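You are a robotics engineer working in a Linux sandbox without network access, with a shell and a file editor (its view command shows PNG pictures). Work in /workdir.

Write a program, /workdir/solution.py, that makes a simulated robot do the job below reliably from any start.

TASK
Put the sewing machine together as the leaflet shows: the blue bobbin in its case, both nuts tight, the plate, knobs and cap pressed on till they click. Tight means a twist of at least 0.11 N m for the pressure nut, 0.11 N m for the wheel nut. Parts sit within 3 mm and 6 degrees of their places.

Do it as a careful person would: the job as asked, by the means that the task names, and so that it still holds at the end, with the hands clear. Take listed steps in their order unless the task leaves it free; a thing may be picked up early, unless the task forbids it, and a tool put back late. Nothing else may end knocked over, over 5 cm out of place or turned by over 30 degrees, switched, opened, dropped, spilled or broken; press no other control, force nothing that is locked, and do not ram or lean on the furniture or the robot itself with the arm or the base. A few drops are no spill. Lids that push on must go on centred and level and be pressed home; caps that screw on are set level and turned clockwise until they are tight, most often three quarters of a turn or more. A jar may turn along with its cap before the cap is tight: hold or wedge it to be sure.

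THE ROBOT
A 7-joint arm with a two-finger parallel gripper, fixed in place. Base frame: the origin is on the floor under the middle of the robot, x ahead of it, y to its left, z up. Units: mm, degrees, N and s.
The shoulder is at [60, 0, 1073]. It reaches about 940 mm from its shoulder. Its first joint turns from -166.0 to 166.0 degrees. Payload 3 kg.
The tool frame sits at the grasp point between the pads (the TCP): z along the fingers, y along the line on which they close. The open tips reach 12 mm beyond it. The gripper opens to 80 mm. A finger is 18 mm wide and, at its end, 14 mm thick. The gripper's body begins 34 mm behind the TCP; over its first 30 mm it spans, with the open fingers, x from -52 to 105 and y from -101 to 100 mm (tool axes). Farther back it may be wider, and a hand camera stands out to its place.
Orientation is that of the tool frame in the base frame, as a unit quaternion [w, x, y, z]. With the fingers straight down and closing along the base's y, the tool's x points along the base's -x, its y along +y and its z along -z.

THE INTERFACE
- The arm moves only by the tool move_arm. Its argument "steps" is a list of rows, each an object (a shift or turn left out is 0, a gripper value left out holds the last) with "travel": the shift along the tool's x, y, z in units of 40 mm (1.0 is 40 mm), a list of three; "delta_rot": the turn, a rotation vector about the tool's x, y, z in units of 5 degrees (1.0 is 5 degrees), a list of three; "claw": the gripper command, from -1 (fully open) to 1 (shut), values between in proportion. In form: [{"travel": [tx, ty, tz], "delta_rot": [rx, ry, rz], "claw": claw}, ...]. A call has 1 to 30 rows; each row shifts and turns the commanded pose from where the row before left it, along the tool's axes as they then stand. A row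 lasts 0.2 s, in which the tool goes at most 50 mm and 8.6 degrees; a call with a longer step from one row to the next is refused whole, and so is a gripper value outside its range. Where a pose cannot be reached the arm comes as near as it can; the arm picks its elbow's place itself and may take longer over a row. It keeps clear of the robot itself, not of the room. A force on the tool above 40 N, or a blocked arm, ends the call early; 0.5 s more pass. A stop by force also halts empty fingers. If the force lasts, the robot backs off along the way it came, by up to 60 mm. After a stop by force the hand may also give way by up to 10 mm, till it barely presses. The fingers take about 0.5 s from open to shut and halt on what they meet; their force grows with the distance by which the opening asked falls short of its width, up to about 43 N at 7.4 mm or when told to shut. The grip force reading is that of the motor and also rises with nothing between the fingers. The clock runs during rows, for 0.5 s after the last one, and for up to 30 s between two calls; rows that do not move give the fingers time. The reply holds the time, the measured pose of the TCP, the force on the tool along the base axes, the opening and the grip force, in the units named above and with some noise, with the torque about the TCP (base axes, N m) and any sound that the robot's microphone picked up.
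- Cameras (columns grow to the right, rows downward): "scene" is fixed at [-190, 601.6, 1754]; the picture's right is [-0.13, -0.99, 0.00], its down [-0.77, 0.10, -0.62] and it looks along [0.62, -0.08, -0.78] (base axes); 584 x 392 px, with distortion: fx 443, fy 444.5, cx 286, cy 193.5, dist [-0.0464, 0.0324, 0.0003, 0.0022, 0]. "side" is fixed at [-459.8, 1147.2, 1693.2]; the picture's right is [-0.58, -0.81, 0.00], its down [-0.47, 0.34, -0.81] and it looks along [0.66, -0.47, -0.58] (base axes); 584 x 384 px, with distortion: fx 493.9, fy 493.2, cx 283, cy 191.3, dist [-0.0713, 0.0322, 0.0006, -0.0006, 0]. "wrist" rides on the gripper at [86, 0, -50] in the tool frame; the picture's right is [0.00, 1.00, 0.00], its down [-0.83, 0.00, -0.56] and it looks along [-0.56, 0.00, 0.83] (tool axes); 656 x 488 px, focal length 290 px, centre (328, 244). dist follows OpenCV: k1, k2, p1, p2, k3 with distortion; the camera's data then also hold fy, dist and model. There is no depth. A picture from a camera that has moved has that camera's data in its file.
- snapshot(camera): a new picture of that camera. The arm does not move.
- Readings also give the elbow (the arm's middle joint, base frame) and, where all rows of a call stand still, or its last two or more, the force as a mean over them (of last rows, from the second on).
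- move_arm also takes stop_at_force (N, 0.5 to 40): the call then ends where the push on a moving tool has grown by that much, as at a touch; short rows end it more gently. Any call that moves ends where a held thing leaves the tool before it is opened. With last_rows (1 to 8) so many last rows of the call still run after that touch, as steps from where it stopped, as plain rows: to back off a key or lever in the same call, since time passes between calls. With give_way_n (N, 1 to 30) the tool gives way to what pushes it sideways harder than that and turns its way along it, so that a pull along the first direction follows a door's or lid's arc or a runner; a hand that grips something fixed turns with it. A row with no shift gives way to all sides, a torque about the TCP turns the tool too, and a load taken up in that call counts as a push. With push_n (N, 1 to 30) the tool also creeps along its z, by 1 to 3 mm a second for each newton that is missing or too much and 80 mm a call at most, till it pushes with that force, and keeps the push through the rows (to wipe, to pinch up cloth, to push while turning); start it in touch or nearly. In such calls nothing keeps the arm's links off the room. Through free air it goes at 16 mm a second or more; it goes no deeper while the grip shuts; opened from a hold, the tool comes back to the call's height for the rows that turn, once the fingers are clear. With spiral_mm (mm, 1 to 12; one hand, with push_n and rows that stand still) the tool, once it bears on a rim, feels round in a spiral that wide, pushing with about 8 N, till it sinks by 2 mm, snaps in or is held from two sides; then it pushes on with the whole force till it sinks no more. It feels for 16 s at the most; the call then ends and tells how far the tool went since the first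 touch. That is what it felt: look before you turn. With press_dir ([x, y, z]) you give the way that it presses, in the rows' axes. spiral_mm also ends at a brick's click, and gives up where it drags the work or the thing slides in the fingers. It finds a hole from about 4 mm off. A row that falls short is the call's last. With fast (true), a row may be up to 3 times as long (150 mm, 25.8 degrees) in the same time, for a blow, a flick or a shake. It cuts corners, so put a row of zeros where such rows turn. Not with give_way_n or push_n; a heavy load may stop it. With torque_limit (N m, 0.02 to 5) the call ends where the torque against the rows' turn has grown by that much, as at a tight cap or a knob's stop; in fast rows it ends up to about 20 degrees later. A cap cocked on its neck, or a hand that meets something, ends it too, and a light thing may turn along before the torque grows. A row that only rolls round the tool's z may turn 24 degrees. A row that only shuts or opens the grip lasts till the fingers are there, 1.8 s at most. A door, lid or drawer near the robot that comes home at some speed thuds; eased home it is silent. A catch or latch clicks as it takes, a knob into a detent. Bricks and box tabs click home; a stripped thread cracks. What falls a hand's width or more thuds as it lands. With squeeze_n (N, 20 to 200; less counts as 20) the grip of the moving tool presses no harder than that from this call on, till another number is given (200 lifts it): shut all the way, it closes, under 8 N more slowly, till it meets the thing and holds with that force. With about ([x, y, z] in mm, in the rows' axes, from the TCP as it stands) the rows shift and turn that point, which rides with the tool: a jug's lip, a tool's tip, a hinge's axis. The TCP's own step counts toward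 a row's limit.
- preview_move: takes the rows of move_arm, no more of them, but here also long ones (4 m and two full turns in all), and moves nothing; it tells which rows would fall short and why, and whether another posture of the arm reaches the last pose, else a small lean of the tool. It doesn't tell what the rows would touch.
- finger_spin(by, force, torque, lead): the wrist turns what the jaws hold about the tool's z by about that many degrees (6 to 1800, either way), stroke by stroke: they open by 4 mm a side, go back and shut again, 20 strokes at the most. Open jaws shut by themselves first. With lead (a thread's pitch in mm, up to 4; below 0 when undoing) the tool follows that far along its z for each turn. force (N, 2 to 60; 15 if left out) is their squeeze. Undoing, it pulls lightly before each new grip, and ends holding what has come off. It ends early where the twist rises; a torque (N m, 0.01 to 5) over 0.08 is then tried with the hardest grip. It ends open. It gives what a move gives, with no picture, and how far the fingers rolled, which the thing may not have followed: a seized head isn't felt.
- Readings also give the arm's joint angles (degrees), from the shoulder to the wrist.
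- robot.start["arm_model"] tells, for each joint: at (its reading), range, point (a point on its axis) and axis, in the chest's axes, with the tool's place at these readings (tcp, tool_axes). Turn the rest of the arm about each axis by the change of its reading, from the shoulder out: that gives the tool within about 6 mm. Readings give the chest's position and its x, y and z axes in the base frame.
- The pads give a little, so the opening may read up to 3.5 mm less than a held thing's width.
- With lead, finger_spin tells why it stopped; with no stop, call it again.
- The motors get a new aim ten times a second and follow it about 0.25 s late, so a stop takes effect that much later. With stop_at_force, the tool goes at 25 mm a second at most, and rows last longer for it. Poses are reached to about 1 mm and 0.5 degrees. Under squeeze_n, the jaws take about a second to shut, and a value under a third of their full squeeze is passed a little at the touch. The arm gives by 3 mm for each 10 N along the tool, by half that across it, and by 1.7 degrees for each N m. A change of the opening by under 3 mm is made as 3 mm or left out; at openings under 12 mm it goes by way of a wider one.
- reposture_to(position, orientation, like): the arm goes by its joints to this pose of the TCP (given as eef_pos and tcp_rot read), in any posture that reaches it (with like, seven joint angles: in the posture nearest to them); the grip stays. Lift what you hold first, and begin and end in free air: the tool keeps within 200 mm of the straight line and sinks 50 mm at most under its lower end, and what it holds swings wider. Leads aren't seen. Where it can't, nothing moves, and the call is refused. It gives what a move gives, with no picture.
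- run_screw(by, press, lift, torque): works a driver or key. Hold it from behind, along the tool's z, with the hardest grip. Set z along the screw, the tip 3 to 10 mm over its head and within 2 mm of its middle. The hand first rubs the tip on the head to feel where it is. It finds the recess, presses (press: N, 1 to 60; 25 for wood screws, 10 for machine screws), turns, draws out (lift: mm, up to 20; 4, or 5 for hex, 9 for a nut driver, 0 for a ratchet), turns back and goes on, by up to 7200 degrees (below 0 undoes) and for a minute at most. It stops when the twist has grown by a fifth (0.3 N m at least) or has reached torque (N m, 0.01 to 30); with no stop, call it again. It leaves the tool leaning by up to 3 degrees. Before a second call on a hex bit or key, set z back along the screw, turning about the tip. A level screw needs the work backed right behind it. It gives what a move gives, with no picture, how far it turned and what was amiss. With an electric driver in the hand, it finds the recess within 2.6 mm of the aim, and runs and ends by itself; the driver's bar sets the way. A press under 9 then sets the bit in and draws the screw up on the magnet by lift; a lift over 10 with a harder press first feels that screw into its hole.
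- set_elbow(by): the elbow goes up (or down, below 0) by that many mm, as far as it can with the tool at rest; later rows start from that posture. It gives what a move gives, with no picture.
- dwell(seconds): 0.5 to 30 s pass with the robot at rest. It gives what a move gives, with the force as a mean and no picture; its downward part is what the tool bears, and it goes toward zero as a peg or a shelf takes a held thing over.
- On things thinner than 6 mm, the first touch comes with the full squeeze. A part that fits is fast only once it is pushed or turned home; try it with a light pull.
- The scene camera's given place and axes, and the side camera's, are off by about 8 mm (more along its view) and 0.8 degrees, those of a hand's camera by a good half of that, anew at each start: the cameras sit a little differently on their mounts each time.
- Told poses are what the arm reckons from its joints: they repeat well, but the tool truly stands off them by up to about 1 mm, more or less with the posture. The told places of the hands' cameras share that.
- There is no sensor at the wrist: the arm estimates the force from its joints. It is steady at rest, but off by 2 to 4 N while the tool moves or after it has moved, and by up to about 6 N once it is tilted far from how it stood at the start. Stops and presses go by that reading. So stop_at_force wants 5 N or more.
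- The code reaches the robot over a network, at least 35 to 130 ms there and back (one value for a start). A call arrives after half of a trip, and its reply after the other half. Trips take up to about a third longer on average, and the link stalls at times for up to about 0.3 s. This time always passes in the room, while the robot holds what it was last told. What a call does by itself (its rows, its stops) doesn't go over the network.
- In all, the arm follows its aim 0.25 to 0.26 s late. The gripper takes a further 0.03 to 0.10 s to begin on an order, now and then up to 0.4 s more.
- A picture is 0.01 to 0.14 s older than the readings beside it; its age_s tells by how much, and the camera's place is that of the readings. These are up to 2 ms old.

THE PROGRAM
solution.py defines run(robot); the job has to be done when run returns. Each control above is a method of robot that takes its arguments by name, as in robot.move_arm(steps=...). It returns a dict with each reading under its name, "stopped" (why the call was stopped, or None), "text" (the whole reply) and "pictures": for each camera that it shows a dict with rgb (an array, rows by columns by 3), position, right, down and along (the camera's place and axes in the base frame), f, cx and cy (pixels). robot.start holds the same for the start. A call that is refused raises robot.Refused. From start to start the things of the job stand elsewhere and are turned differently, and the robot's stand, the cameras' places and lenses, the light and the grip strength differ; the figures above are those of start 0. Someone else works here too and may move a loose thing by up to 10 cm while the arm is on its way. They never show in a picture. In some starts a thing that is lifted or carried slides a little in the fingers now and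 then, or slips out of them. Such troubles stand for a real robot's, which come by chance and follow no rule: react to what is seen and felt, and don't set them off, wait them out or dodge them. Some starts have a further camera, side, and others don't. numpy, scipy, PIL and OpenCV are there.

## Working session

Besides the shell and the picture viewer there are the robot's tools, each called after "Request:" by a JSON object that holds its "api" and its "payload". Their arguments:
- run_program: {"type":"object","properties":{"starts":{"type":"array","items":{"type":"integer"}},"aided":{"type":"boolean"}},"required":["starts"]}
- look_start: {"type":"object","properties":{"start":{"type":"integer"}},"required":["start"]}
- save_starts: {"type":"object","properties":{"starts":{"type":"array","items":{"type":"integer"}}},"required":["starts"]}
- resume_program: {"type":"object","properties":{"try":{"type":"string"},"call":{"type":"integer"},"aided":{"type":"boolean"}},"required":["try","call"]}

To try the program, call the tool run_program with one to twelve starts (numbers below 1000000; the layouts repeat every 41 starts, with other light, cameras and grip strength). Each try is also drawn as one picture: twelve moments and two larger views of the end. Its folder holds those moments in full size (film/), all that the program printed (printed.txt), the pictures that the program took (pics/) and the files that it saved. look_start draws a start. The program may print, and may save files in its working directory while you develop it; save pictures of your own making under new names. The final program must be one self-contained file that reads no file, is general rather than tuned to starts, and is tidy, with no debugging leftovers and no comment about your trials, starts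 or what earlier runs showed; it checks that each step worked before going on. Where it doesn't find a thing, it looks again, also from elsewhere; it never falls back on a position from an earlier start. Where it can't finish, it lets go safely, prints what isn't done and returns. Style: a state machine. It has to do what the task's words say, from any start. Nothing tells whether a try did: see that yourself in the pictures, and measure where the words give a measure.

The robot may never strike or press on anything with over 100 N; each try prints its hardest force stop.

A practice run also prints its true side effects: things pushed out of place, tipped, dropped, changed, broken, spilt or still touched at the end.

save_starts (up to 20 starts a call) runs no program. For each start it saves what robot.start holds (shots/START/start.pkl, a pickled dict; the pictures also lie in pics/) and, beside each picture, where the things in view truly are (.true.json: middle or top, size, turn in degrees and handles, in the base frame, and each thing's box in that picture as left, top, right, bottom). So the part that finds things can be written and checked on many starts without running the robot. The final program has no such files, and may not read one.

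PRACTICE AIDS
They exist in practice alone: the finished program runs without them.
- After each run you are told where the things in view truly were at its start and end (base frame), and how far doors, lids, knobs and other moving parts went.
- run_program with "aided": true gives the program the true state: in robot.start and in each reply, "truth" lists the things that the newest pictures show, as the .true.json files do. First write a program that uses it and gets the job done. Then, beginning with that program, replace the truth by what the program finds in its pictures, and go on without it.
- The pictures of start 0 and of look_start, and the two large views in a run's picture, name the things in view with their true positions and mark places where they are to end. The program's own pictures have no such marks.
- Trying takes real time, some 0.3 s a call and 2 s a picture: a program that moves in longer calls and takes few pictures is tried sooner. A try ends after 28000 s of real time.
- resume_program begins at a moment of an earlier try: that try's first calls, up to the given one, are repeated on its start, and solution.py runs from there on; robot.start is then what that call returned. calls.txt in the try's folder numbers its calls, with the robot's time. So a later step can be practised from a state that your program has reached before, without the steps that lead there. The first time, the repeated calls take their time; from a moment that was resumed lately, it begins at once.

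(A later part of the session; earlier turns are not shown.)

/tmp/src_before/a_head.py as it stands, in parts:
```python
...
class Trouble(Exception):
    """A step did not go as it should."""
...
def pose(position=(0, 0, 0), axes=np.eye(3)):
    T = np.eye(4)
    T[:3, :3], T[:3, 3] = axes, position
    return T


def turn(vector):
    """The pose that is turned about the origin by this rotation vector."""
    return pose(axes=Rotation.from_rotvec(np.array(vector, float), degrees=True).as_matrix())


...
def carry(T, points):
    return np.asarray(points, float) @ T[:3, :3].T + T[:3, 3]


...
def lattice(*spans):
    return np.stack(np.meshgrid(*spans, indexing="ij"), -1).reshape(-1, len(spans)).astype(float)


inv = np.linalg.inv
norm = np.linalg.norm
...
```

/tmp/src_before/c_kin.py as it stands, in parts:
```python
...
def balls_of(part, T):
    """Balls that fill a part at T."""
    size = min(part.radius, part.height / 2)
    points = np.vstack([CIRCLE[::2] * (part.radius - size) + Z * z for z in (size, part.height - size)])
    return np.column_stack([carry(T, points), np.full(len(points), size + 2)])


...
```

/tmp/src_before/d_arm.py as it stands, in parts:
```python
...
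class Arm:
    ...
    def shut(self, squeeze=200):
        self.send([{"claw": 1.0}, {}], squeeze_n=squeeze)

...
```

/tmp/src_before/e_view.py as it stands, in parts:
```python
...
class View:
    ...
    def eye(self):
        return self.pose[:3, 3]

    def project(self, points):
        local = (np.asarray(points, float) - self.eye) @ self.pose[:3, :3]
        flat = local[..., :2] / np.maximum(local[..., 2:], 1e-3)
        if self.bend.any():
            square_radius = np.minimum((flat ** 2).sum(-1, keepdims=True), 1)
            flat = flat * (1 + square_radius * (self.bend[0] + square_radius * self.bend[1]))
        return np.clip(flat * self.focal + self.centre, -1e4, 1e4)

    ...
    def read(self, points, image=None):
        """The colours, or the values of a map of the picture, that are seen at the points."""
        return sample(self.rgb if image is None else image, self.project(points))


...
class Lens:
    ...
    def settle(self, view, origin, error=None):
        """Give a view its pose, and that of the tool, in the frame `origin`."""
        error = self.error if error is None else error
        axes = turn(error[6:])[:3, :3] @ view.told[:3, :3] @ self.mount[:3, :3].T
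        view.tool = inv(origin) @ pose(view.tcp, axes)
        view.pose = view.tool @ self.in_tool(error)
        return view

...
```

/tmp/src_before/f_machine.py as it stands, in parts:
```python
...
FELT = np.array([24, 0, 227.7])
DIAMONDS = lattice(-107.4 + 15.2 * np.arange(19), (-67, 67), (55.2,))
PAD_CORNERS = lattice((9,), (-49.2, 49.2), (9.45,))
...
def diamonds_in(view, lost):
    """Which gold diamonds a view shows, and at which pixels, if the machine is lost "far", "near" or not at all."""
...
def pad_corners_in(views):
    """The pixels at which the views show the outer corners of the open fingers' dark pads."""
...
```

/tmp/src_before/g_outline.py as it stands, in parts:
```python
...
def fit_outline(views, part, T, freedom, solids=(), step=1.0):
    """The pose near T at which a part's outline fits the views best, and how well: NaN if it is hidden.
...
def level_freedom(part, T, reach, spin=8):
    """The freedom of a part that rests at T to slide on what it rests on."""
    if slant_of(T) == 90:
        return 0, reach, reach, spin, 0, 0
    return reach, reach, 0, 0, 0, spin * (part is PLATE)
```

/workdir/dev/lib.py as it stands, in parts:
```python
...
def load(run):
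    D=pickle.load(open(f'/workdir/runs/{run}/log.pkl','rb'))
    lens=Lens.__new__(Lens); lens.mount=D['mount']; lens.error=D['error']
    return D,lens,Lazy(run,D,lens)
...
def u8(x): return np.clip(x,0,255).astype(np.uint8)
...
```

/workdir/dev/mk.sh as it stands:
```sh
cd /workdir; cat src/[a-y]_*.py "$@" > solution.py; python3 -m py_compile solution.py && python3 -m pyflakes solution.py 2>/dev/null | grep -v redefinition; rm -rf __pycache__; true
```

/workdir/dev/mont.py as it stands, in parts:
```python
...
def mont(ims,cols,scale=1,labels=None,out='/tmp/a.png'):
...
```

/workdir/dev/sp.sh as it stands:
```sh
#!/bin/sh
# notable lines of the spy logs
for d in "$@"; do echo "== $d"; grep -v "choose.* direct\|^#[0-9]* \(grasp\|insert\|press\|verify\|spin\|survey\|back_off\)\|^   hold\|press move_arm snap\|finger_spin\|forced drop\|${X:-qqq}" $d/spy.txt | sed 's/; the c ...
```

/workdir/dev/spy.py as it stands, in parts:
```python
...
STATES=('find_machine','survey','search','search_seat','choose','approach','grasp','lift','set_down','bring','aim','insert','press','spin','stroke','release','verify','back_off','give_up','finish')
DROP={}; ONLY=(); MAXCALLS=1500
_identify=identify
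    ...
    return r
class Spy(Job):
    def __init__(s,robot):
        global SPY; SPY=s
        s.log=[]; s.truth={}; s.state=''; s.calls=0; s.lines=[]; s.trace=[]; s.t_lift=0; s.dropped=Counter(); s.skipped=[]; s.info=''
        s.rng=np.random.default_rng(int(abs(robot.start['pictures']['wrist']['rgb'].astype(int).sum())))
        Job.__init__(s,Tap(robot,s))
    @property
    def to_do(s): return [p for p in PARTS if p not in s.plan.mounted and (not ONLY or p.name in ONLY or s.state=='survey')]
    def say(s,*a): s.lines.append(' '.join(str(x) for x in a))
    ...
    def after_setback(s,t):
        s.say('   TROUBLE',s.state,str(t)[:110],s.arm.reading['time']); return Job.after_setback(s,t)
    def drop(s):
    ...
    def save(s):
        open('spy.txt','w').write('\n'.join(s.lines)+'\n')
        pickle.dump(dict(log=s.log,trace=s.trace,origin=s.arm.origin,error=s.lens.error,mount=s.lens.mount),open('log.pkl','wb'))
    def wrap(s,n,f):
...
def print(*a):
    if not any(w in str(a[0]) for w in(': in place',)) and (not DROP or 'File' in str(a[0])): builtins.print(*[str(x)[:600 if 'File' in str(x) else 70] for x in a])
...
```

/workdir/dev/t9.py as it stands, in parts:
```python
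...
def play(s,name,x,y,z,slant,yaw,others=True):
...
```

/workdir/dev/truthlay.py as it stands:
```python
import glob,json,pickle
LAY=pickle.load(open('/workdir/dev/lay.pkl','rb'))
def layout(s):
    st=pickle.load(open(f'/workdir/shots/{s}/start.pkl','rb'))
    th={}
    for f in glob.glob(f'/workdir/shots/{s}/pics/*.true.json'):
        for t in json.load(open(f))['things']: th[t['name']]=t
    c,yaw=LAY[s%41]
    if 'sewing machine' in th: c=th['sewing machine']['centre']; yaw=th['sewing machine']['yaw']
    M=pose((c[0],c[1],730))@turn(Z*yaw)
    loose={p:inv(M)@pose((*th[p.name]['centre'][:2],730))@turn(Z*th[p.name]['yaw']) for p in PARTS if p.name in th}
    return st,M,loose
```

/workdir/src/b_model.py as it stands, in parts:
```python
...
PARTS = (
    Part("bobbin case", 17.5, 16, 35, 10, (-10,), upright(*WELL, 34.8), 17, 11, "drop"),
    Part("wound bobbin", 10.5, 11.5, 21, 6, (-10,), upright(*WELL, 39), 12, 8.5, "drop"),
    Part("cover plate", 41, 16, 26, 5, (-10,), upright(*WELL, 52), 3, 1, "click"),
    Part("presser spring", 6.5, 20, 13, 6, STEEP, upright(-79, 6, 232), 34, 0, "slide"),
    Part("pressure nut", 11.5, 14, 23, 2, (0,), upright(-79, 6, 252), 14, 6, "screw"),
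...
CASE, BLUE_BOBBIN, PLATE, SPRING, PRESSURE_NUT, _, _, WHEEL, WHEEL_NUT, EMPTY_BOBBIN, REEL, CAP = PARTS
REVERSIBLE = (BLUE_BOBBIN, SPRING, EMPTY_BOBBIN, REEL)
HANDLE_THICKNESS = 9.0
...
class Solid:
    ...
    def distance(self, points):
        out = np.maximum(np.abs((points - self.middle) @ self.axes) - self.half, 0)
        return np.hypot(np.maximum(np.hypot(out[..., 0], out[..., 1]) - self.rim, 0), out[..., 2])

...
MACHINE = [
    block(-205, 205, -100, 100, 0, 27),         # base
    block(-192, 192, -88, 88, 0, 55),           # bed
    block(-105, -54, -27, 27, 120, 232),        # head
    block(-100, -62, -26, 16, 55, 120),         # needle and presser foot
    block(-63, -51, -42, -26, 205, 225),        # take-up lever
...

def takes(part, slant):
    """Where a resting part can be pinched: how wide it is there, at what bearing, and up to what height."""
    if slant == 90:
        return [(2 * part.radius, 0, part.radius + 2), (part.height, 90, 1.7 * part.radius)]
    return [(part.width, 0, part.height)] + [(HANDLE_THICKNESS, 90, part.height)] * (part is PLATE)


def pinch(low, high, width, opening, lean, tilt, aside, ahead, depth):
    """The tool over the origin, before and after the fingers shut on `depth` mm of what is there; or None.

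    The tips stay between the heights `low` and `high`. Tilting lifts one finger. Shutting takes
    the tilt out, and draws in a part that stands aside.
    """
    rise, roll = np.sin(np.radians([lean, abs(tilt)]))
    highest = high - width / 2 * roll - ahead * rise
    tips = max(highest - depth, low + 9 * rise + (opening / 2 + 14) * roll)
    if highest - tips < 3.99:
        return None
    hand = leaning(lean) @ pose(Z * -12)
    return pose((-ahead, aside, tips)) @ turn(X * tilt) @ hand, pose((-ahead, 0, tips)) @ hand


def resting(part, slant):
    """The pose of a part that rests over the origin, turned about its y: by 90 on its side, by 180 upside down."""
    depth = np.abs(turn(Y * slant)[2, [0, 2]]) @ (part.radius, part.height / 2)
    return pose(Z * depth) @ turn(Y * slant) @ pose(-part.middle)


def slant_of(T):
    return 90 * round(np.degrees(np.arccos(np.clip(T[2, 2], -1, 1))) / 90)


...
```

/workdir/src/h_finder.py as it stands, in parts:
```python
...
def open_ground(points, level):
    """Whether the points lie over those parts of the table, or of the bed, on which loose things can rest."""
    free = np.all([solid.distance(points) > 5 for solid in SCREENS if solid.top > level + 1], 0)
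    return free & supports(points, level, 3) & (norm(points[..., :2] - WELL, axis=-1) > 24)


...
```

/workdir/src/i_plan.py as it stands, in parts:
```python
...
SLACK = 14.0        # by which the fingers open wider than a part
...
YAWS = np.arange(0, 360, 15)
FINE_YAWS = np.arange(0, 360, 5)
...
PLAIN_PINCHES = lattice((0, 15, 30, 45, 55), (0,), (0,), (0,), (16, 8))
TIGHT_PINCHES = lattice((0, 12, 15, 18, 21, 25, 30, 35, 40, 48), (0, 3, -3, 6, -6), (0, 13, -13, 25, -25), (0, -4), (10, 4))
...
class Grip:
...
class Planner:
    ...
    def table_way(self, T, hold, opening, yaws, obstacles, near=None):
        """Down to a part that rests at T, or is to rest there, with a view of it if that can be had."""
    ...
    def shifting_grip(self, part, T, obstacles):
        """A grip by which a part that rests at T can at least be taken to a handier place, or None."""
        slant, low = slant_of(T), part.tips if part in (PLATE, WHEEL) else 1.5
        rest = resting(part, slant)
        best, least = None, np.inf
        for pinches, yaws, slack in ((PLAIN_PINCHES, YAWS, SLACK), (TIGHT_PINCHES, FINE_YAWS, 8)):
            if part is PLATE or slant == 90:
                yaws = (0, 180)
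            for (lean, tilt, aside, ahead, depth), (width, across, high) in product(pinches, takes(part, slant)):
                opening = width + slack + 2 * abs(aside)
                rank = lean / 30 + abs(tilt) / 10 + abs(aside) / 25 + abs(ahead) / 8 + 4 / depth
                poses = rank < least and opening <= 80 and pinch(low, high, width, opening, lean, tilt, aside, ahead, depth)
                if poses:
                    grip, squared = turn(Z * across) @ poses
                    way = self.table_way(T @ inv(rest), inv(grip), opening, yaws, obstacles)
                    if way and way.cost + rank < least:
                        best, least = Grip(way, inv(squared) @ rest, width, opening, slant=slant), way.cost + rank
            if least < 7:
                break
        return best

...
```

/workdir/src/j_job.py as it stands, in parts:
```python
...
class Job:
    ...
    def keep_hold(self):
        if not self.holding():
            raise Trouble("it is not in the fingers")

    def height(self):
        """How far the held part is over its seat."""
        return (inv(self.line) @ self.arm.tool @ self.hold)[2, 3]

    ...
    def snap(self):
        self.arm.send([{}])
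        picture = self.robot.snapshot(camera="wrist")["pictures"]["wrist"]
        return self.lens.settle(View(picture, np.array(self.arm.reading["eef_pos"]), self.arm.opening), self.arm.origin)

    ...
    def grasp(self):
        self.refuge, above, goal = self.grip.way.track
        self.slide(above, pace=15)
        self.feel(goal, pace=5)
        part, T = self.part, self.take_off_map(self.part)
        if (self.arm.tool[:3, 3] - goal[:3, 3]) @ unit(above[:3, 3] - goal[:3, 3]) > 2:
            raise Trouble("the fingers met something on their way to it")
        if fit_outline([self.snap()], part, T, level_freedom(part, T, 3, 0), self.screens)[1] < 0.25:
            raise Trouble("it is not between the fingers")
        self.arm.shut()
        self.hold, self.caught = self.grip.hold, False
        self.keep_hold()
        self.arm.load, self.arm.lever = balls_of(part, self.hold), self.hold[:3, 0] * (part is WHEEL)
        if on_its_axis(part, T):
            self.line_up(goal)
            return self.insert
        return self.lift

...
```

```bash
cd /workdir; python3 - <<'E'
s=open('src/b_model.py').read()
old=s[s.index("def takes("):s.index("def pinch(")]
new='''def takes(part, slant, yaws):
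    """How a resting part can be pinched: its width, at which of the hand's yaws, and up to what height."""
    if part is PLATE:
        return [(part.width, (0, 180), part.height), (HANDLE_THICKNESS, (90, 270), part.height)]
    if slant == 90:
        return [(part.height, (90, 270), 1.7 * part.radius), (2 * part.radius, (0, 180), part.radius + 2),
                (np.hypot(2 * part.radius, part.height), yaws, part.radius)]
    return [(part.width, yaws, part.height)]


'''
s=s.replace(old,new)
open('src/b_model.py','w').write(s)
s=open('src/i_plan.py').read()
old=s[s.index("        rest = resting(part, slant)\n"):s.index("            if least < 7:")]
new='''        place = T @ inv(resting(part, slant))
        best, least = None, np.inf
        for pinches, any_yaw, slack in ((PLAIN_PINCHES, YAWS, SLACK), (TIGHT_PINCHES, FINE_YAWS, 8)):
            for (order, (width, yaws, high)), pinched in product(enumerate(takes(part, slant, any_yaw)), pinches):
                lean, tilt, aside, ahead, depth = pinched
                opening = width + slack + 2 * abs(aside)
                rank = order ** 2 * 0.7 + lean / 30 + abs(tilt) / 10 + abs(aside) / 25 + abs(ahead) / 8 + 4 / depth
                poses = rank < least and opening <= 80 and pinch(low, high, width, opening, *pinched)
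                way = poses and self.table_way(place, inv(poses[0]), opening, yaws, obstacles)
                if way and way.cost + rank < least:
                    hold = inv(way.track[-1] @ inv(poses[0]) @ poses[1]) @ T
                    best, least = Grip(way, hold, width, opening, slant=slant), way.cost + rank
'''
s=s.replace(old,new)
open('src/i_plan.py','w').write(s)
s=open('src/j_job.py').read()
s=s.replace('''        self.hold, self.caught = self.grip.hold, False
        self.keep_hold()
        self.arm.load, self.arm.lever = balls_of(part, self.hold), self.hold[:3, 0] * (part is WHEEL)
''','''        self.hold, self.caught = self.grip.hold, False
        if slant_of(T) == 90:
            self.grip.width = max(self.arm.opening, min(part.height, 2 * part.radius))
        self.keep_hold()
        self.arm.load, self.arm.lever = balls_of(part, self.hold), np.cross(Y, self.hold[:3, 2]) * (part is WHEEL)
''')
old=s[s.index("        if fit_outline([self.snap()], part, T, level_freedom(part, T, 3, 0)"):s.index("        self.arm.shut()\n")]
new='''        seen, score = fit_outline([self.snap()], part, T, level_freedom(part, T, 9, 0), self.screens)
        if score < 0.1 or (score < 0.25 and norm(seen[:3, 3] - T[:3, 3]) > 3) or norm(seen[:3, 3] - T[:3, 3]) > 6:
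            raise Trouble("it is not between the fingers")
'''
s=s.replace(old,new)
open('src/j_job.py','w').write(s)
E
cat > dev/t10.py <<'E'
import sys; sys.argv.append('x')
exec(open('/workdir/dev/t9.py').read())
rng=np.random.default_rng(int(sys.argv[1])); n=ok=0; t0=time.time()
while time.time()-t0<240:
    p=PARTS[rng.choice([0,1,3,4,5,6,8,9,10,11])]; slant=rng.choice([0,90,90,180]) ; slant=0 if slant==180 and p in REVERSIBLE else slant; yaw=rng.uniform(0,360)
    kind=rng.choice(['touch','near','bed']); x=rng.uniform(-230,240); ext=p.radius if slant!=90 else p.radius*abs(np.cos(np.radians(yaw)))+p.height/2*abs(np.sin(np.radians(yaw)))
    y={'touch':-100.5-ext,'near':-100-ext-rng.uniform(0,100),'bed':rng.uniform(-80,30)}[kind]; z=55*(kind=='bed')
    if kind=='bed' and not(open_ground(np.array([x,y,61.]),55) and min(s.distance(np.array([x,y,65.])) for s in MACHINE[2:])>p.radius): continue
    s=int(rng.integers(41)); t=time.time(); r,o=play(s,p.name,x,y,z,slant,yaw); n+=1; ok+=r
    if not r or time.time()-t>25: print(s,kind,p.name,round(x),round(y),slant,round(yaw),o[-60:],round(time.time()-t),flush=True)
print(ok,n)
E
export OMP_NUM_THREADS=1; (python3 dev/t10.py 1 > /tmp/o1 2>&1 & python3 dev/t10.py 2 > /tmp/o2 2>&1; wait); cat /tmp/o1 /tmp/o2 | sed 's/\. / /g; s/\.\]/]/g; s/  */ /g'
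```

```text
18 bed stitch knob 47 -6 90 152 NO GRIP 24
23 bed tension knob 5 -26 90 248 NO GRIP 20
32 touch presser spring 139 -107 90 182 NO GRIP 2
23 bed wound bobbin -46 13 0 68 NO GRIP 13
30 bed presser spring -71 -37 0 347 NO GRIP 32
22 bed reel cap -29 26 0 127 NO GRIP 20
29 bed presser spring -102 24 0 168 NO GRIP 30
50 57
39 bed pressure nut 48 -35 180 139 NO GRIP 16
6 bed pressure nut -28 -2 180 39 NO GRIP 17
30 bed empty bobbin -22 -9 0 297 NO GRIP 19
66 69
```

```bash
cd /workdir; python3 - <<'E'
s=open('dev/spy.py').read()
s=s.replace("class Spy(Job):","""_fit=fit_outline; FITS=[]
def fit_outline(views,part,T,freedom,solids=(),step=1.0):
    r=_fit(views,part,T,freedom,solids,step)
    if SPY.state in('approach','grasp','aim','verify'): FITS.append((SPY.state,part.name,round(float(r[1]),2),(inv(T)@r[0])[:3,3].round(1),len(SPY.log)-1,freedom[2]))
    return r
class Spy(Job):""")
s=s.replace("pickle.dump(dict(log=s.log,","pickle.dump(dict(fits=FITS,log=s.log,")
s=s.replace("s.say('   TROUBLE',s.state,str(t)[:110],s.arm.reading['time'])","s.say('   TROUBLE',s.state,str(t)[:110],s.arm.reading['time'],FITS[-1][2:5] if s.state in('approach','grasp','aim','verify') and FITS else '')")
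s=s.replace("MAXCALLS=1500","MAXCALLS=1400")
open('dev/spy.py','w').write(s)
E
sh dev/mk.sh dev/spy.py
```

```text
(no output)
```

Request:
{"api": "run_program", "payload": {"starts": [1,8,11,13,14,15], "aided": true}}

```text
start 1: the program ran to its end; ended at 1742 s after 1043 calls; force stops 0; side effects: none; picture: runs/029_start1/film.png
truly, at the start (base frame, mm): bobbin case middle [345.0, 381.0, 738.0], turned -127.0 degrees; wound bobbin middle [370.0, 590.0, 736.0], turned 156.0 degrees; presser spring middle [278.0, 668.0, 740.0], turned 91.0 degrees; hand wheel middle [843.0, 118.0, 748.0], turned -38.0 degrees; thread reel middle [650.0, -33.0, 752.0], turned 141.0 degrees; empty bobbin middle [268.0, 467.0, 736.0], turned 41.0 degrees; cover plate middle [232.0, 629.0, 738.0], turned 53.0 degrees; pressure nut middle [225.0, 718.0, 737.0], turned 31.0 degrees; tension knob middle [578.0, 168.0, 740.0], turned -57.0 degrees; stitch knob middle [405.0, 226.0, 741.0], turned 99.0 degrees; wheel nut middle [670.0, 94.0, 738.0], turned 120.0 degrees; reel cap middle [802.0, 253.0, 737.0], turned 154.0 degrees
truly, at the end (base frame, mm): bobbin case middle [427.0, 510.0, 773.0], turned 174.0 degrees; wound bobbin middle [427.0, 509.0, 775.0], turned 141.0 degrees; presser spring middle [493.0, 470.0, 972.0], turned 91.0 degrees; hand wheel middle [672.0, 283.0, 930.0], turned 45.0 degrees; thread reel middle [562.0, 392.0, 980.0], turned -160.0 degrees; empty bobbin middle [628.0, 327.0, 976.0], turned 42.0 degrees; cover plate middle [428.0, 510.0, 790.0], turned -45.0 degrees; pressure nut middle [493.0, 470.0, 989.0], turned 15.0 degrees; tension knob middle [464.0, 437.0, 895.0], turned -45.0 degrees; stitch knob middle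 [592.0, 296.0, 855.0], turned -45.0 degrees; wheel nut middle [691.0, 264.0, 930.0], turned -133.0 degrees; reel cap middle [562.0, 393.0, 1010.0], turned 29.0 degrees; sewing machine middle [544.0, 410.0, 872.0], turned -45.0 degrees
tension knob: it is no longer where it was
reel cap: a move was stopped: stopped in row 7: the held thing left th
reel cap: it is not between the fingers
reel cap: it is not between the fingers
The machine is put together.

start 8: the program ran to its end; ended at 1398 s after 892 calls; force stops 3, the hardest at 40 N; side effects: none; picture: runs/029_start8/film.png
truly, at the start (base frame, mm): bobbin case middle [410.0, 321.0, 738.0], turned -12.0 degrees; wound bobbin middle [338.0, 621.0, 736.0], turned -72.0 degrees; presser spring middle [471.0, 184.0, 740.0], turned -120.0 degrees; hand wheel middle [804.0, 131.0, 748.0], turned 68.0 degrees; thread reel middle [450.0, 232.0, 752.0], turned 179.0 degrees; empty bobbin middle [252.0, 715.0, 736.0], turned 113.0 degrees; cover plate middle [241.0, 488.0, 738.0], turned -120.0 degrees; pressure nut middle [288.0, 418.0, 737.0], turned -126.0 degrees; tension knob middle [614.0, 42.0, 740.0], turned -99.0 degrees; stitch knob middle [577.0, 150.0, 741.0], turned 107.0 degrees; wheel nut middle [712.0, -49.0, 738.0], turned -91.0 degrees; reel cap middle [675.0, 177.0, 737.0], turned 129.0 degrees; sewing machine middle [544.0, 410.0, 872.0], turned -45.0 degrees
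truly, at the end (base frame, mm): bobbin case middle [428.0, 509.0, 773.0], turned -73.0 degrees; wound bobbin middle [406.0, 676.0, 736.0], turned 50.0 degrees; presser spring middle [471.0, 184.0, 740.0], turned -120.0 degrees; hand wheel middle [804.0, 131.0, 748.0], turned 68.0 degrees; thread reel middle [450.0, 232.0, 752.0], turned 179.0 degrees; empty bobbin middle [252.0, 715.0, 736.0], turned 113.0 degrees; cover plate middle [241.0, 488.0, 738.0], turned -120.0 degrees; pressure nut middle [288.0, 418.0, 737.0], turned -126.0 degrees; tension knob middle [614.0, 42.0, 740.0], turned -99.0 degrees; stitch knob middle [577.0, 150.0, 741.0], turned 107.0 degrees; wheel nut middle [712.0, -49.0, 738.0], turned -91.0 degrees; reel cap middle [675.0, 177.0, 737.0], turned 129.0 degrees; sewing machine middle [544.0, 410.0, 872.0], turned -45.0 degrees
machine: the pictures of the machine do not agree
wound bobbin: it is not in the fingers
wound bobbin: it is not in the fingers
wound bobbin: it is not in the fingers
wound bobbin: it is not in the fingers
wound bobbin: it is not seen in its place
wound bobbin: it is not in the fingers
wound bobbin: it is not in the fingers
wound bobbin: it is not in the fingers
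wound bobbin: a move was stopped: stopped in row 2: the held thing lef
wound bobbin: it is not in the fingers
wound bobbin: it is not between the fingers
Not done: wound bobbin, cover plate, presser spring, pressure nut, sti

start 11: the program ran to its end; ended at 922 s after 426 calls; force stops 0; side effects: none; picture: runs/029_start11/film.png
truly, at the start (base frame, mm): bobbin case middle [312.0, 675.0, 738.0], turned 76.0 degrees; wound bobbin middle [171.0, 636.0, 736.0], turned -135.0 degrees; presser spring middle [330.0, 615.0, 740.0], turned -98.0 degrees; hand wheel middle [802.0, 177.0, 748.0], turned 43.0 degrees; thread reel middle [482.0, 147.0, 752.0], turned -56.0 degrees; empty bobbin middle [366.0, 635.0, 736.0], turned -49.0 degrees; cover plate middle [186.0, 509.0, 738.0], turned 23.0 degrees; pressure nut middle [354.0, 243.0, 737.0], turned 23.0 degrees; tension knob middle [258.0, 549.0, 740.0], turned 117.0 degrees; stitch knob middle [112.0, 455.0, 741.0], turned 89.0 degrees; wheel nut middle [383.0, 185.0, 738.0], turned -2.0 degrees; reel cap middle [583.0, 135.0, 737.0], turned 49.0 degrees; sewing machine middle [474.0, 410.0, 872.0], turned -45.0 degrees
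truly, at the end (base frame, mm): bobbin case middle [357.0, 509.0, 773.0], turned 31.0 degrees; wound bobbin middle [357.0, 509.0, 775.0], turned -165.0 degrees; presser spring middle [423.0, 469.0, 972.0], turned -128.0 degrees; hand wheel middle [601.0, 283.0, 930.0], turned 45.0 degrees; thread reel middle [491.0, 392.0, 980.0], turned 4.0 degrees; empty bobbin middle [557.0, 327.0, 976.0], turned -49.0 degrees; cover plate middle [357.0, 510.0, 790.0], turned -45.0 degrees; pressure nut middle [423.0, 470.0, 989.0], turned 21.0 degrees; tension knob middle [393.0, 437.0, 895.0], turned 135.0 degrees; stitch knob middle [522.0, 296.0, 855.0], turned -45.0 degrees; wheel nut middle [620.0, 264.0, 930.0], turned -135.0 degrees; reel cap middle [491.0, 392.0, 1010.0], turned 110.0 degrees; sewing machine middle [474.0, 410.0, 872.0], turned -45.0 degrees
The machine is put together.

start 13: the program ran to its end; ended at 1064 s after 628 calls; force stops 0; side effects: none; picture: runs/029_start13/film.png
truly, at the start (base frame, mm): bobbin case middle [200.0, 316.0, 738.0], turned 39.0 degrees; wound bobbin middle [17.0, 463.0, 736.0], turned 111.0 degrees; presser spring middle [72.0, 468.0, 740.0], turned -23.0 degrees; hand wheel middle [667.0, 355.0, 748.0], turned 162.0 degrees; thread reel middle [566.0, 157.0, 752.0], turned 135.0 degrees; empty bobbin middle [102.0, 608.0, 736.0], turned 82.0 degrees; cover plate middle [32.0, 665.0, 738.0], turned 13.0 degrees; pressure nut middle [141.0, 463.0, 737.0], turned -38.0 degrees; tension knob middle [228.0, 246.0, 740.0], turned 137.0 degrees; stitch knob middle [363.0, 154.0, 741.0], turned -52.0 degrees; wheel nut middle [375.0, 243.0, 738.0], turned 120.0 degrees; reel cap middle [436.0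, 122.0, 737.0], turned -102.0 degrees
truly, at the end (base frame, mm): bobbin case middle [216.0, 580.0, 773.0], turned -65.0 degrees; wound bobbin middle [217.0, 579.0, 775.0], turned 22.0 degrees; presser spring middle [282.0, 540.0, 972.0], turned -8.0 degrees; hand wheel middle [460.0, 353.0, 930.0], turned -135.0 degrees; thread reel middle [351.0, 463.0, 980.0], turned -150.0 degrees; empty bobbin middle [416.0, 397.0, 976.0], turned 82.0 degrees; cover plate middle [216.0, 581.0, 790.0], turned -45.0 degrees; pressure nut middle [281.0, 540.0, 989.0], turned -69.0 degrees; tension knob middle [252.0, 508.0, 895.0], turned 135.0 degrees; stitch knob middle [380.0, 366.0, 855.0], turned -45.0 degrees; wheel nut middle [479.0, 334.0, 930.0], turned -135.0 degrees; reel cap middle [350.0, 463.0, 1010.0], turned -44.0 degrees; sewing machine middle [332.0, 481.0, 872.0], turned -45.0 degrees
The machine is put together.

start 14: the program ran to its end; ended at 1419 s after 865 calls; force stops 0; side effects: none; picture: runs/029_start14/film.png
truly, at the start (base frame, mm): bobbin case middle [381.0, 391.0, 738.0], turned -60.0 degrees; wound bobbin middle [410.0, 636.0, 736.0], turned -92.0 degrees; presser spring middle [425.0, 294.0, 740.0], turned -150.0 degrees; hand wheel middle [850.0, 123.0, 748.0], turned 87.0 degrees; thread reel middle [707.0, 34.0, 752.0], turned -24.0 degrees; empty bobbin middle [337.0, 432.0, 736.0], turned -3.0 degrees; cover plate middle [271.0, 674.0, 738.0], turned 120.0 degrees; pressure nut middle [498.0, 227.0, 737.0], turned -148.0 degrees; tension knob middle [342.0, 591.0, 740.0], turned 28.0 degrees; stitch knob middle [582.0, 226.0, 741.0], turned 26.0 degrees; wheel nut middle [645.0, 162.0, 738.0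], turned 41.0 degrees; reel cap middle [628.0, 106.0, 737.0], turned -138.0 degrees; sewing machine middle [615.0, 410.0, 872.0], turned -45.0 degrees
truly, at the end (base frame, mm): bobbin case middle [498.0, 509.0, 773.0], turned -105.0 degrees; wound bobbin middle [498.0, 510.0, 775.0], turned -121.0 degrees; presser spring middle [563.0, 469.0, 972.0], turned -135.0 degrees; hand wheel middle [742.0, 283.0, 930.0], turned 45.0 degrees; thread reel middle [633.0, 392.0, 980.0], turned -25.0 degrees; empty bobbin middle [698.0, 327.0, 976.0], turned 12.0 degrees; cover plate middle [499.0, 510.0, 790.0], turned -45.0 degrees; pressure nut middle [564.0, 470.0, 989.0], turned -133.0 degrees; tension knob middle [535.0, 437.0, 895.0], turned 135.0 degrees; stitch knob middle [663.0, 295.0, 855.0], turned 135.0 degrees; wheel nut middle [761.0, 264.0, 930.0], turned -135.0 degrees; reel cap middle [633.0, 392.0, 1010.0], turned -127.0 degrees; sewing machine middle [615.0, 410.0, 872.0], turned -45.0 degrees
presser spring: it is not seen in its place
thread reel: it is no longer where it was
The machine is put together.

start 15: the program ran to its end; ended at 1230 s after 742 calls; force stops 0; side effects: none; picture: runs/029_start15/film.png
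truly, at the start (base frame, mm): bobbin case middle [266.0, 733.0, 738.0], turned 123.0 degrees; wound bobbin middle [354.0, 392.0, 736.0], turned 166.0 degrees; presser spring middle [160.0, 737.0, 740.0], turned 135.0 degrees; hand wheel middle [891.0, 245.0, 748.0], turned 103.0 degrees; thread reel middle [574.0, 248.0, 752.0], turned -72.0 degrees; empty bobbin middle [324.0, 598.0, 736.0], turned 123.0 degrees; cover plate middle [222.0, 557.0, 738.0], turned -51.0 degrees; pressure nut middle [272.0, 628.0, 737.0], turned 108.0 degrees; tension knob middle [429.0, 377.0, 740.0], turned 103.0 degrees; stitch knob middle [518.0, 333.0, 741.0], turned -41.0 degrees; wheel nut middle [693.0, 102.0, 738.0], turned -75.0 degrees; reel cap middle [734.0, 273.0, 737.0], turned 66.0 degrees
truly, at the end (base frame, mm): bobbin case middle [463.0, 616.0, 773.0], turned 93.0 degrees; wound bobbin middle [463.0, 616.0, 775.0], turned 136.0 degrees; presser spring middle [529.0, 576.0, 972.0], turned 105.0 degrees; hand wheel middle [707.0, 389.0, 930.0], turned 45.0 degrees; thread reel middle [598.0, 499.0, 980.0], turned -28.0 degrees; empty bobbin middle [664.0, 433.0, 976.0], turned 63.0 degrees; cover plate middle [463.0, 616.0, 790.0], turned 135.0 degrees; pressure nut middle [529.0, 576.0, 989.0], turned 78.0 degrees; tension knob middle [500.0, 543.0, 895.0], turned 135.0 degrees; stitch knob middle [628.0, 402.0, 855.0], turned 135.0 degrees; wheel nut middle [726.0, 370.0, 930.0], turned 45.0 degrees; reel cap middle [598.0, 498.0, 1010.0], turned 81.0 degrees; sewing machine middle [580.0, 516.0, 872.0], turned -45.0 degrees
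hand wheel: it is not seen in its place
The machine is put together.
```

```bash
cd /workdir; X=suspect N=48 dev/sp.sh runs/029_start8; X="suspect\|SLID" N=22 dev/sp.sh runs/029_start1; grep -h -B1 "TROUBLE" runs/029_start1[45]/spy.txt | cut -c1-170
```

```text
== runs/029_start8
 TROUBLE survey the pictures of the machine do not agree 44.0 
 SLID bobbin case t8 est [ 0 -0 -2.11] -0.0 true [-0.64 -0.3 -2.2 ] 1
 #108 grasp move_arm stopped in row 1: the force on the tool passed its limit at 40 N (the readings are from after the stop); the c {'stopped in row 1
 TROUBLE grasp it is not in the fingers 156.7 (0.52, ([-3.7, -2.5, 0 ]), 20)
#110 search_seat wound bobbin [ 0.56 -0.94 -1.3 ] 0.44 2v true [-0.41 -1.47 -1.2 ] 0
 EXAMINED wound bobbin 3 v r10 0.34 [-294 2 6] 0 true [-296 3 5] 0
#135 search wound bobbin took 38 missing []
 TROUBLE grasp it is not in the fingers 213.7 (0.53, ([-3.5, -2.1, 0 ]), 28)
#147 search_seat wound bobbin [ 0.56 -0.94 -1.3 ] 0.44 2v true [-0.41 -1.47 -1.2 ] 0
 !moved wound bobbin [-296 3 5] -> [-289 24 5] tilt 0 in search
 EXAMINED wheel nut 3 v r4 0.19 [257 -78 8] 0 true [ 442 -204 7] 0
 EXAMINED reel cap 3 v r8 0.38 [256 -74 8] 0 true [255 -72 6] 0
 EXAMINED wound bobbin 3 v r3 0.09 [216 -85 11] 90 true [-289 24 5] 0
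 EXAMINED wound bobbin 3 v r9 0.31 [-286 23 6] 0 true [-289 24 5] 0
#241 search wound bobbin took 151 missing []
 #251 grasp move_arm stopped in row 1: the force on the tool passed its limit at 40 N (the readings are from after the stop); the c {'stopped in row 1
 TROUBLE grasp it is not in the fingers 382.7 (0.54, ([-3.8, -2.6, 0 ]), 52)
#253 search_seat wound bobbin [ 0.56 -0.94 -1.3 ] 0.44 2v true [-0.41 -1.47 -1.2 ] 0
 !moved wound bobbin [-289 24 5] -> [-293 33 5] tilt 0 in search
 EXAMINED reel cap 3 v r4 0.21 [256 -78 8] 0 true [255 -72 6] 0
 EXAMINED reel cap 3 v r7 0.27 [255 -77 8] 0 true [255 -72 6] 0
 EXAMINED wound bobbin 3 v r4 0.09 [ 208 -100 11] 90 true [-293 33 5] 0
 EXAMINED wound bobbin 3 v r9 0.29 [-290 31 6] 0 true [-293 33 5] 0
#347 search wound bobbin took 149 missing []
 TROUBLE grasp it is not in the fingers 550.5 (0.55, ([-4 , -2.8, 0 ]), 76)
#359 search_seat wound bobbin [ 0.56 -0.94 -1.3 ] 0.44 2v true [-0.41 -1.47 -1.2 ] 0
 EXAMINED wound bobbin 3 v r5 0.07 [264 -84 11] 90 true [-293 34 5] 0
 EXAMINED wound bobbin 3 v r3 0.09 [214 -85 11] 90 true [-293 34 5] 0
 EXAMINED wound bobbin 3 v r10 0.30 [-290 33 6] 0 true [-293 34 5] 0
#413 search wound bobbin took 84 missing []
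 #423 grasp move_arm stopped in row 1: the force on the tool passed its limit at 40 N (the readings are from after the stop); the c {'stopped in row 1
 SLID wound bobbin t4 est [-0 0 -6.8] -0.0 true [142.07 -50.21 -92.15] 0
 TROUBLE verify it is not seen in its place 673.1 (0.37, ([-0.5, -0.3, -3.5]), 93)
#452 search_seat wound bobbin [-1.16 -1.8 -1.08] 0.36 3v true [-142.07 50.21 -40.15] 0
 EXAMINED wound bobbin 3 v r9 0.29 [-295 37 6] 0 true [-296 38 5] 0
#481 search wound bobbin took 43 missing []
 TROUBLE grasp it is not in the fingers 750.9 (0.54, ([-4 , -2.8, 0 ]), 104)
#493 search_seat wound bobbin [-1.16 -1.8 -1.08] 0.36 3v true [-142.07 50.21 -40.15] 0
 !moved wound bobbin [-296 38 5] -> [-295 55 5] tilt 0 in search
 EXAMINED wound bobbin 3 v r10 0.32 [-292 54 6] 0 true [-295 55 5] 0
#518 search wound bobbin took 38 missing []
 TROUBLE grasp it is not in the fingers 807.8 (0.51, ([-4.5, -2.6, 0 ]), 112)
#530 search_seat wound bobbin [-1.16 -1.8 -1.08] 0.36 3v true [-142.07 50.21 -40.15] 0
 !moved wound bobbin [-295 55 5] -> [-297 59 5] tilt 0 in search
 EXAMINED presser spring 3 v r3 0.10 [261 -84 10] 0 true [ 107 -212 9] 0
 EXAMINED wound bobbin 3 v r9 0.32 [-294 58 6] 0 true [-297 59 5] 0
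#608 search wound bobbin took 126 missing []
 TROUBLE grasp it is not in the fingers 953.1 (0.51, ([-4.3, -2.2, 0 ]), 134)
== runs/029_start1
 !moved tension knob [ 194 -148 10] -> [ 177 -244 10] tilt 0 in approach
 TROUBLE approach it is no longer where it was 496.7 (0.03, ([-6.8, 1 , 0 ]), 37)
#225 search_seat tension knob [-0.66 0.06 1.9 ] 0.63 2v true [-0.07 0.34 0.36] 90
 EXAMINED tension knob 3 v r16 0.55 [ 177 -244 10] 0 true [ 177 -244 10] 0
#254 search tension knob took 46 missing []
#727 stroke wheel nut 
 SLIP reel cap carried 0.0..1.7 s at [294 69 65]
 #813 lift move_arm stopped in row 7: the held thing left the tool {'stopped in row 7': 'the held thing left the tool'}
 TROUBLE lift a move was stopped: stopped in row 7: the held thing left the tool 1379.8 
#815 search_seat reel cap [ 0.27 -0.38 0.16] 0.54 2v true [ 0.6 -0.43 0.23] 0
 !moved reel cap [293 71 7] -> [340 28 7] tilt 180 in search
 EXAMINED reel cap 3 v r14 0.60 [340 28 8] 180 true [340 28 7] 180
#837 search reel cap took 34 missing []
#837 choose reel cap lean 150 ASIDE 100 cost 1.5
 TROUBLE grasp it is not between the fingers 1426.6 (0.56, ([ 6.8, 10.1, 0 ]), 78)
#846 search_seat reel cap [ 0.27 -0.38 0.16] 0.54 2v true [ 0.6 -0.43 0.23] 0
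 EXAMINED reel cap 3 v r14 0.60 [340 28 8] 180 true [340 28 7] 180
#871 search reel cap took 44 missing []
#871 choose reel cap lean 150 ASIDE 100 cost 1.5
 TROUBLE grasp it is not between the fingers 1484.6 (0.68, ([7.9, 6.7, 0 ]), 86)
#880 search_seat reel cap [ 0.27 -0.38 0.16] 0.54 2v true [ 0.6 -0.43 0.23] 0
 EXAMINED reel cap 3 v r14 0.61 [340 28 8] 180 true [340 28 7] 180
#151 verify presser spring [-0.7  -0.58  8.08] 0.37 2v true [ 0.26 -0.84 -0.17] 0
   TROUBLE verify it is not seen in its place 217.5 (0.37, array([-0.7, -0.6,  6.1]), 26)
--
   !moved thread reel [ 330. -202.   22.] -> [ 311. -113.   22.] tilt 0 in approach
   TROUBLE approach it is no longer where it was 1292.5 (0.03, array([0.6, 1.9, 0. ]), 60)
--
#289 verify hand wheel [-0.84  0.52 -2.86] 0.51 2v true [-0.29 -0.29 -0.6 ] 90
   TROUBLE verify it is not seen in its place 558.1 (0.51, array([-0.8,  0.5, -4.9]), 46)
```

```bash
cd /workdir; cat > dev/c1.py <<'E'
exec(open('/workdir/dev/lib.py').read())
D,lens,V=load(sys.argv[1]); print(lens.error, D['origin'][:3,3], np.degrees(np.arctan2(D['origin'][1,0],D['origin'][0,0])))
S=[v for v in V[:20] if v.name.startswith('survey')]
for v in S:
    w,px=diamonds_in(v,None); r=v.project(DIAMONDS[w])-px
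    print(v.k,v.eye.round(),len(w),r.mean(0).round(2) if len(w) else '',np.abs(r).max(0).round(2) if len(w) else '',v.opening,v.log['pic'].get('age_s'))
th={t['name']:t for l in D['log'][:20] for t in l['truth']}; print(th['sewing machine']['centre'] if 'sewing machine' in th else '')
S=S[-7:]; c=pad_corners_in(S); print(c,S[0].project(carry(S[0].tool,PAD_CORNERS)))
ims=[]
for v in S[:3]:
    im=u8(v.rgb[330:450,150:510]); im=cv2.resize(im,None,fx=3,fy=3,interpolation=cv2.INTER_CUBIC)
    for p in c: cv2.circle(im,tuple(((p-(150,330)+.5)*3-.5).round().astype(int).tolist()),2,(255,0,255),-1)
    ims.append(im)
mont(ims,1)
E
python3 dev/c1.py 029_start8; python3 - <<'E'
import pickle,glob,numpy as np
np.set_printoptions(suppress=True,precision=2,linewidth=200)
for r in sorted(glob.glob('/workdir/runs/02[5-9]*/log.pkl')): print(r[14:26],pickle.load(open(r,'rb'))['error'])
E
```

```text
[-8.06 -3.01  3.37 -0.1   0.29 -0.2   0.12 -0.07  0.04] [546.24 408.79 731.4 ] -45.264339032988424
0 [  16. -118.  534.] 19 [-0.22 -0.17] [0.65 0.35] 80.1 0.025
1 [-197. -116.  416.] 21 [0.56 0.36] [1.16 0.62] 80.1 0.022
2 [-122. -208.  340.] 30 [-0.16 -0.44] [0.59 0.54] 80.1 0.041
3 [ 116. -210.  342.] 31 [ 0.49 -0.03] [1.19 0.55] 80.1 0.046
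4 [219. -92. 419.] 19 [-0.55  0.06] [0.65 0.22] 80.1 0.025
5 [ 18.  -3. 438.] 19 [-0.46 -1.42] [1.1  1.59] 80.1 0.045
6 [  22. -200.  337.] 31 [-0.47  0.82] [1.55 1.  ] 80.1 0.031
7 [  17. -118.  534.] 0   80.1 0.024
8 [-197. -116.  416.] 0   80.1 0.04
9 [-123. -207.  340.] 0   80.1 0.022
10 [ 116. -211.  343.] 0   80.1 0.038
11 [219. -92. 419.] 0   80.1 0.027
12 [ 17.  -4. 439.] 0   80.1 0.047
13 [  22. -200.  337.] 0   80.1 0.049
[544.0, 410.0, 872.0]
[[190.32 349.38]
 [507.75 349.54]] [[190.57 349.13]
 [507.44 349.67]]
025_start24/ [ 1.46 -1.81  6.33 -0.08 -0.08 -0.36 -0.09 -0.05 -0.08]
025_start3/l [-1.25 -1.6   1.61 -0.13 -0.03  0.07 -0.08  0.01  0.13]
026_start12/ [ 0.18  3.55 -5.81 -0.04 -0.12  0.08  0.02 -0.01  0.02]
026_start29/ [ 1.83 -0.43 13.   -0.06  0.03  0.29 -0.01 -0.05  0.04]
028_start2/l [-9.09 -0.04 -3.09  0.12 -0.16  0.01  0.06 -0.    0.08]
029_start1/l [ 2.24  3.35  3.71 -0.31  0.38  0.22 -0.02  0.04 -0.06]
029_start11/ [-0.89 -2.21 -2.39 -0.18 -0.13  0.33 -0.05  0.01 -0.06]
029_start13/ [ 1.63 -4.33  3.23 -0.24  0.17 -0.16  0.   -0.01  0.04]
029_start14/ [ 1.61  5.07  0.18 -0.26  0.36 -0.13 -0.04  0.01  0.12]
029_start15/ [ 1.08  2.38 -3.16  0.24 -0.06 -0.21  0.03 -0.09 -0.11]
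029_start8/l [-8.06 -3.01  3.37 -0.1   0.29 -0.2   0.12 -0.07  0.04]
```

View /tmp/a.png

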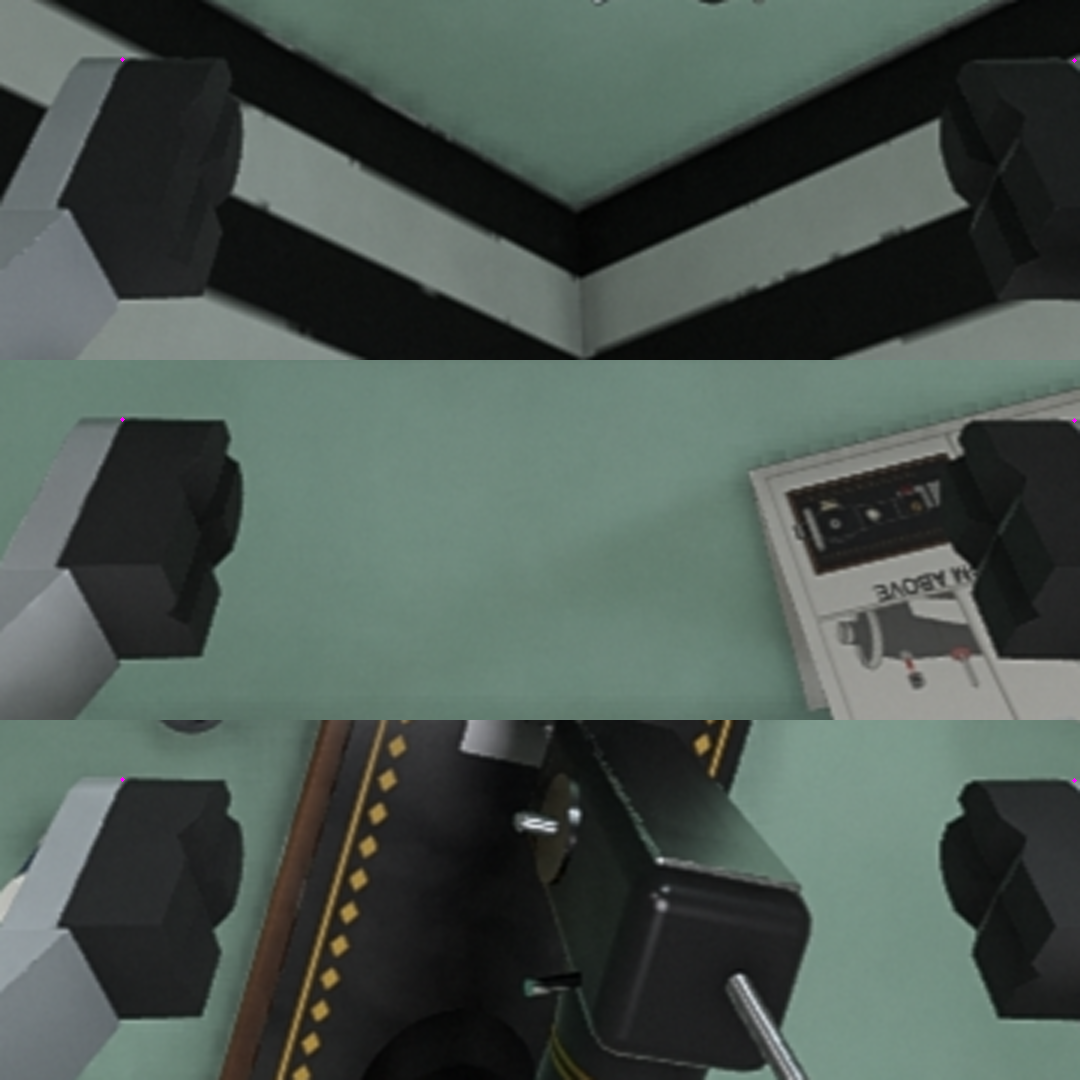

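```bash
cd /workdir; cat > dev/c2.py <<'E'
exec(open('/workdir/dev/lib.py').read())
for run in sys.argv[1:]:
    D,lens,V=load(run); S=V[:7]; O=D['origin']; p=S[0].log['pic']; print(run,{k:p[k] for k in p if k in('f','fy','cx','cy','dist','model')},S[0].rgb.shape)
    seen=[(v,*diamonds_in(v,None)) for v in S]; c=pad_corners_in(S); F0=S[0].focal.copy(); C0=S[0].centre.copy()
    for name,free in (('base',[]),('f',[13]),('k1',[14]),('c',[15,16]),('all',[13,14,15,16])):
        def mis(y):
            x=np.zeros(17); x[:13]=y[:13]; x[free]=y[13:]; M=O@pose(x[9:12])@turn(Z*x[12]); r=[]
            for v,w,px in seen:
                v.focal=F0+x[13]; v.bend=np.array([x[14]/100,0,0,0,0]); v.centre=C0+x[15:17]; r.append(lens.settle(v,M,x[:9]).project(DIAMONDS[w])-px)
            r+=10*[S[0].project(carry(S[0].tool,PAD_CORNERS))-c]
            return np.concatenate([np.concatenate(r).ravel(),x[:9]/np.repeat((5,.5,.1),3)*.6])
        f=least_squares(mis,np.r_[lens.error,np.zeros(4+len(free))],loss='soft_l1',f_scale=.3)
        print(' ',name,'q80 %.2f'%np.quantile(np.abs(f.fun[:-9]),.8),f.x[:9],(O@pose(f.x[9:12]))[:3,3],f.x[13:])
E
python3 dev/c2.py 029_start8 029_start1 029_start14
```

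```text
029_start8 {'f': 290.1, 'cx': 328.0, 'cy': 244.0} (488, 656, 3)
  base q80 0.53 [-8.01 -3.01  3.5  -0.1   0.28 -0.15  0.09 -0.04  0.1 ] [545.33 408.49 731.1 ] []
  f q80 0.36 [-7.96 -2.85  4.7  -0.02  0.26 -0.15  0.09  0.    0.12] [544.56 407.88 733.1 ] [-3.87]
  k1 q80 0.54 [-8.01 -3.    3.54 -0.1   0.28 -0.15  0.1  -0.05  0.1 ] [545.33 408.51 731.15] [-0.11]
  c q80 0.56 [-8.11 -2.98  3.58 -0.17  0.46 -0.2   0.08 -0.06  0.07] [545.41 408.38 731.21] [0.91 0.39]
  all q80 0.36 [-7.99 -2.86  4.61 -0.03  0.37 -0.16  0.03  0.02  0.1 ] [544.49 407.57 733.07] [-4.25  0.59  0.56  0.02]
029_start1 {'f': 290.1, 'cx': 328.0, 'cy': 244.0} (488, 656, 3)
  base q80 0.13 [ 2.39  3.34  3.73 -0.32  0.36  0.28 -0.04 -0.02 -0.03] [545.1  409.64 730.14] []
  f q80 0.11 [ 2.39  3.33  3.59 -0.32  0.36  0.28 -0.03 -0.04 -0.03] [545.21 409.75 729.95] [0.42]
  k1 q80 0.13 [ 2.39  3.34  3.71 -0.32  0.36  0.28 -0.04 -0.02 -0.03] [545.1  409.63 730.13] [0.05]
  c q80 0.12 [ 2.44  3.34  3.74 -0.3   0.28  0.3  -0.03 -0.02 -0.03] [545.09 409.68 730.12] [-0.42 -0.07]
  all q80 0.11 [ 2.44  3.33  3.6  -0.32  0.28  0.3  -0.01 -0.03 -0.03] [545.21 409.82 729.95] [ 0.47 -0.07 -0.39  0.02]
029_start14 {'f': 290.1, 'cx': 328.0, 'cy': 244.0} (488, 656, 3)
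  base q80 0.11 [ 1.77  5.07  0.2  -0.26  0.34 -0.05 -0.06 -0.01  0.11] [615.32 409.66 730.2 ] []
  f q80 0.10 [ 1.77  5.07  0.13 -0.26  0.34 -0.05 -0.05 -0.01  0.11] [615.35 409.7  730.12] [0.18]
  k1 q80 0.11 [ 1.76  5.07  0.16 -0.26  0.34 -0.05 -0.06 -0.01  0.11] [615.32 409.63 730.16] [0.11]
  c q80 0.10 [ 1.8   5.06  0.18 -0.22  0.28 -0.04 -0.06 -0.01  0.11] [615.29 409.65 730.16] [-0.3  -0.23]
  all q80 0.10 [ 1.8   5.06  0.13 -0.24  0.29 -0.04 -0.06 -0.01  0.11] [615.33 409.69 730.11] [ 0.14  0.04 -0.29 -0.09]
```

```bash
cd /workdir; cat > dev/c3.py <<'E'
exec(open('/workdir/dev/lib.py').read())
D,lens,V=load('029_start8'); del V.files[7]; ims=[]
for v in V[7:14]:
    w,px=diamonds_in(v,None); r=v.project(DIAMONDS[w])-px; print(v.k,len(w),r.mean(0).round(2),np.abs(r).max(0).round(2),v.log['pic']['age_s'],norm(v.told[:3,3]-carry(pose(v.tcp,v.told[:3,:3]@lens.mount[:3,:3].T),lens.mount[:3,3])).round(2))
for v in [V[k] for k in (7,9,12,13)]:
    im=cv2.resize(u8(v.rgb),None,fx=2,fy=2,interpolation=cv2.INTER_CUBIC); P=v.project(np.vstack([DIAMONDS,FELT,lattice((-205,205),(-100,100),(0,))]))*2+.5
    for p in P: cv2.circle(im,tuple(p.round().astype(int).tolist()),2,(255,0,255),-1)
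    c=v.project([0,-20,55])*2; x,y=np.clip(c-(350,200),0,(1312-700,976-400)).astype(int); ims.append(im[y:y+400,x:x+700])
mont(ims,2); print(lens.mount[:3,3])
print([(c,n,d['eef_pos'],d['joint angles']) for c,s,_,n,k,_,d in D['trace'][:4]])
E
python3 dev/c3.py
```

```text
7 19 [-0.11 -0.06] [0.53 0.28] 0.024 0.56
8 20 [0.55 0.31] [1.14 0.57] 0.04 0.83
9 30 [ 0.   -0.17] [0.35 0.29] 0.022 1.78
10 31 [ 0.56 -0.13] [1.1 0.4] 0.038 2.01
11 19 [-0.34 -0.19] [0.42 0.4 ] 0.027 1.07
12 19 [-0.47 -1.54] [1.08 1.66] 0.047 2.33
13 31 [-0.35  0.84] [1.3  0.96] 0.049 0.72
[ 86.21   0.95 -50.89]Traceback (most recent call last):
  File "/workdir/dev/c3.py", line 10, in <module>
    print([(c,n,d['eef_pos'],d['joint angles']) for c,s,_,n,k,_,d in D['trace'][:4]])
                ~^^^^^^^^^^^
KeyError: 'eef_pos'
```

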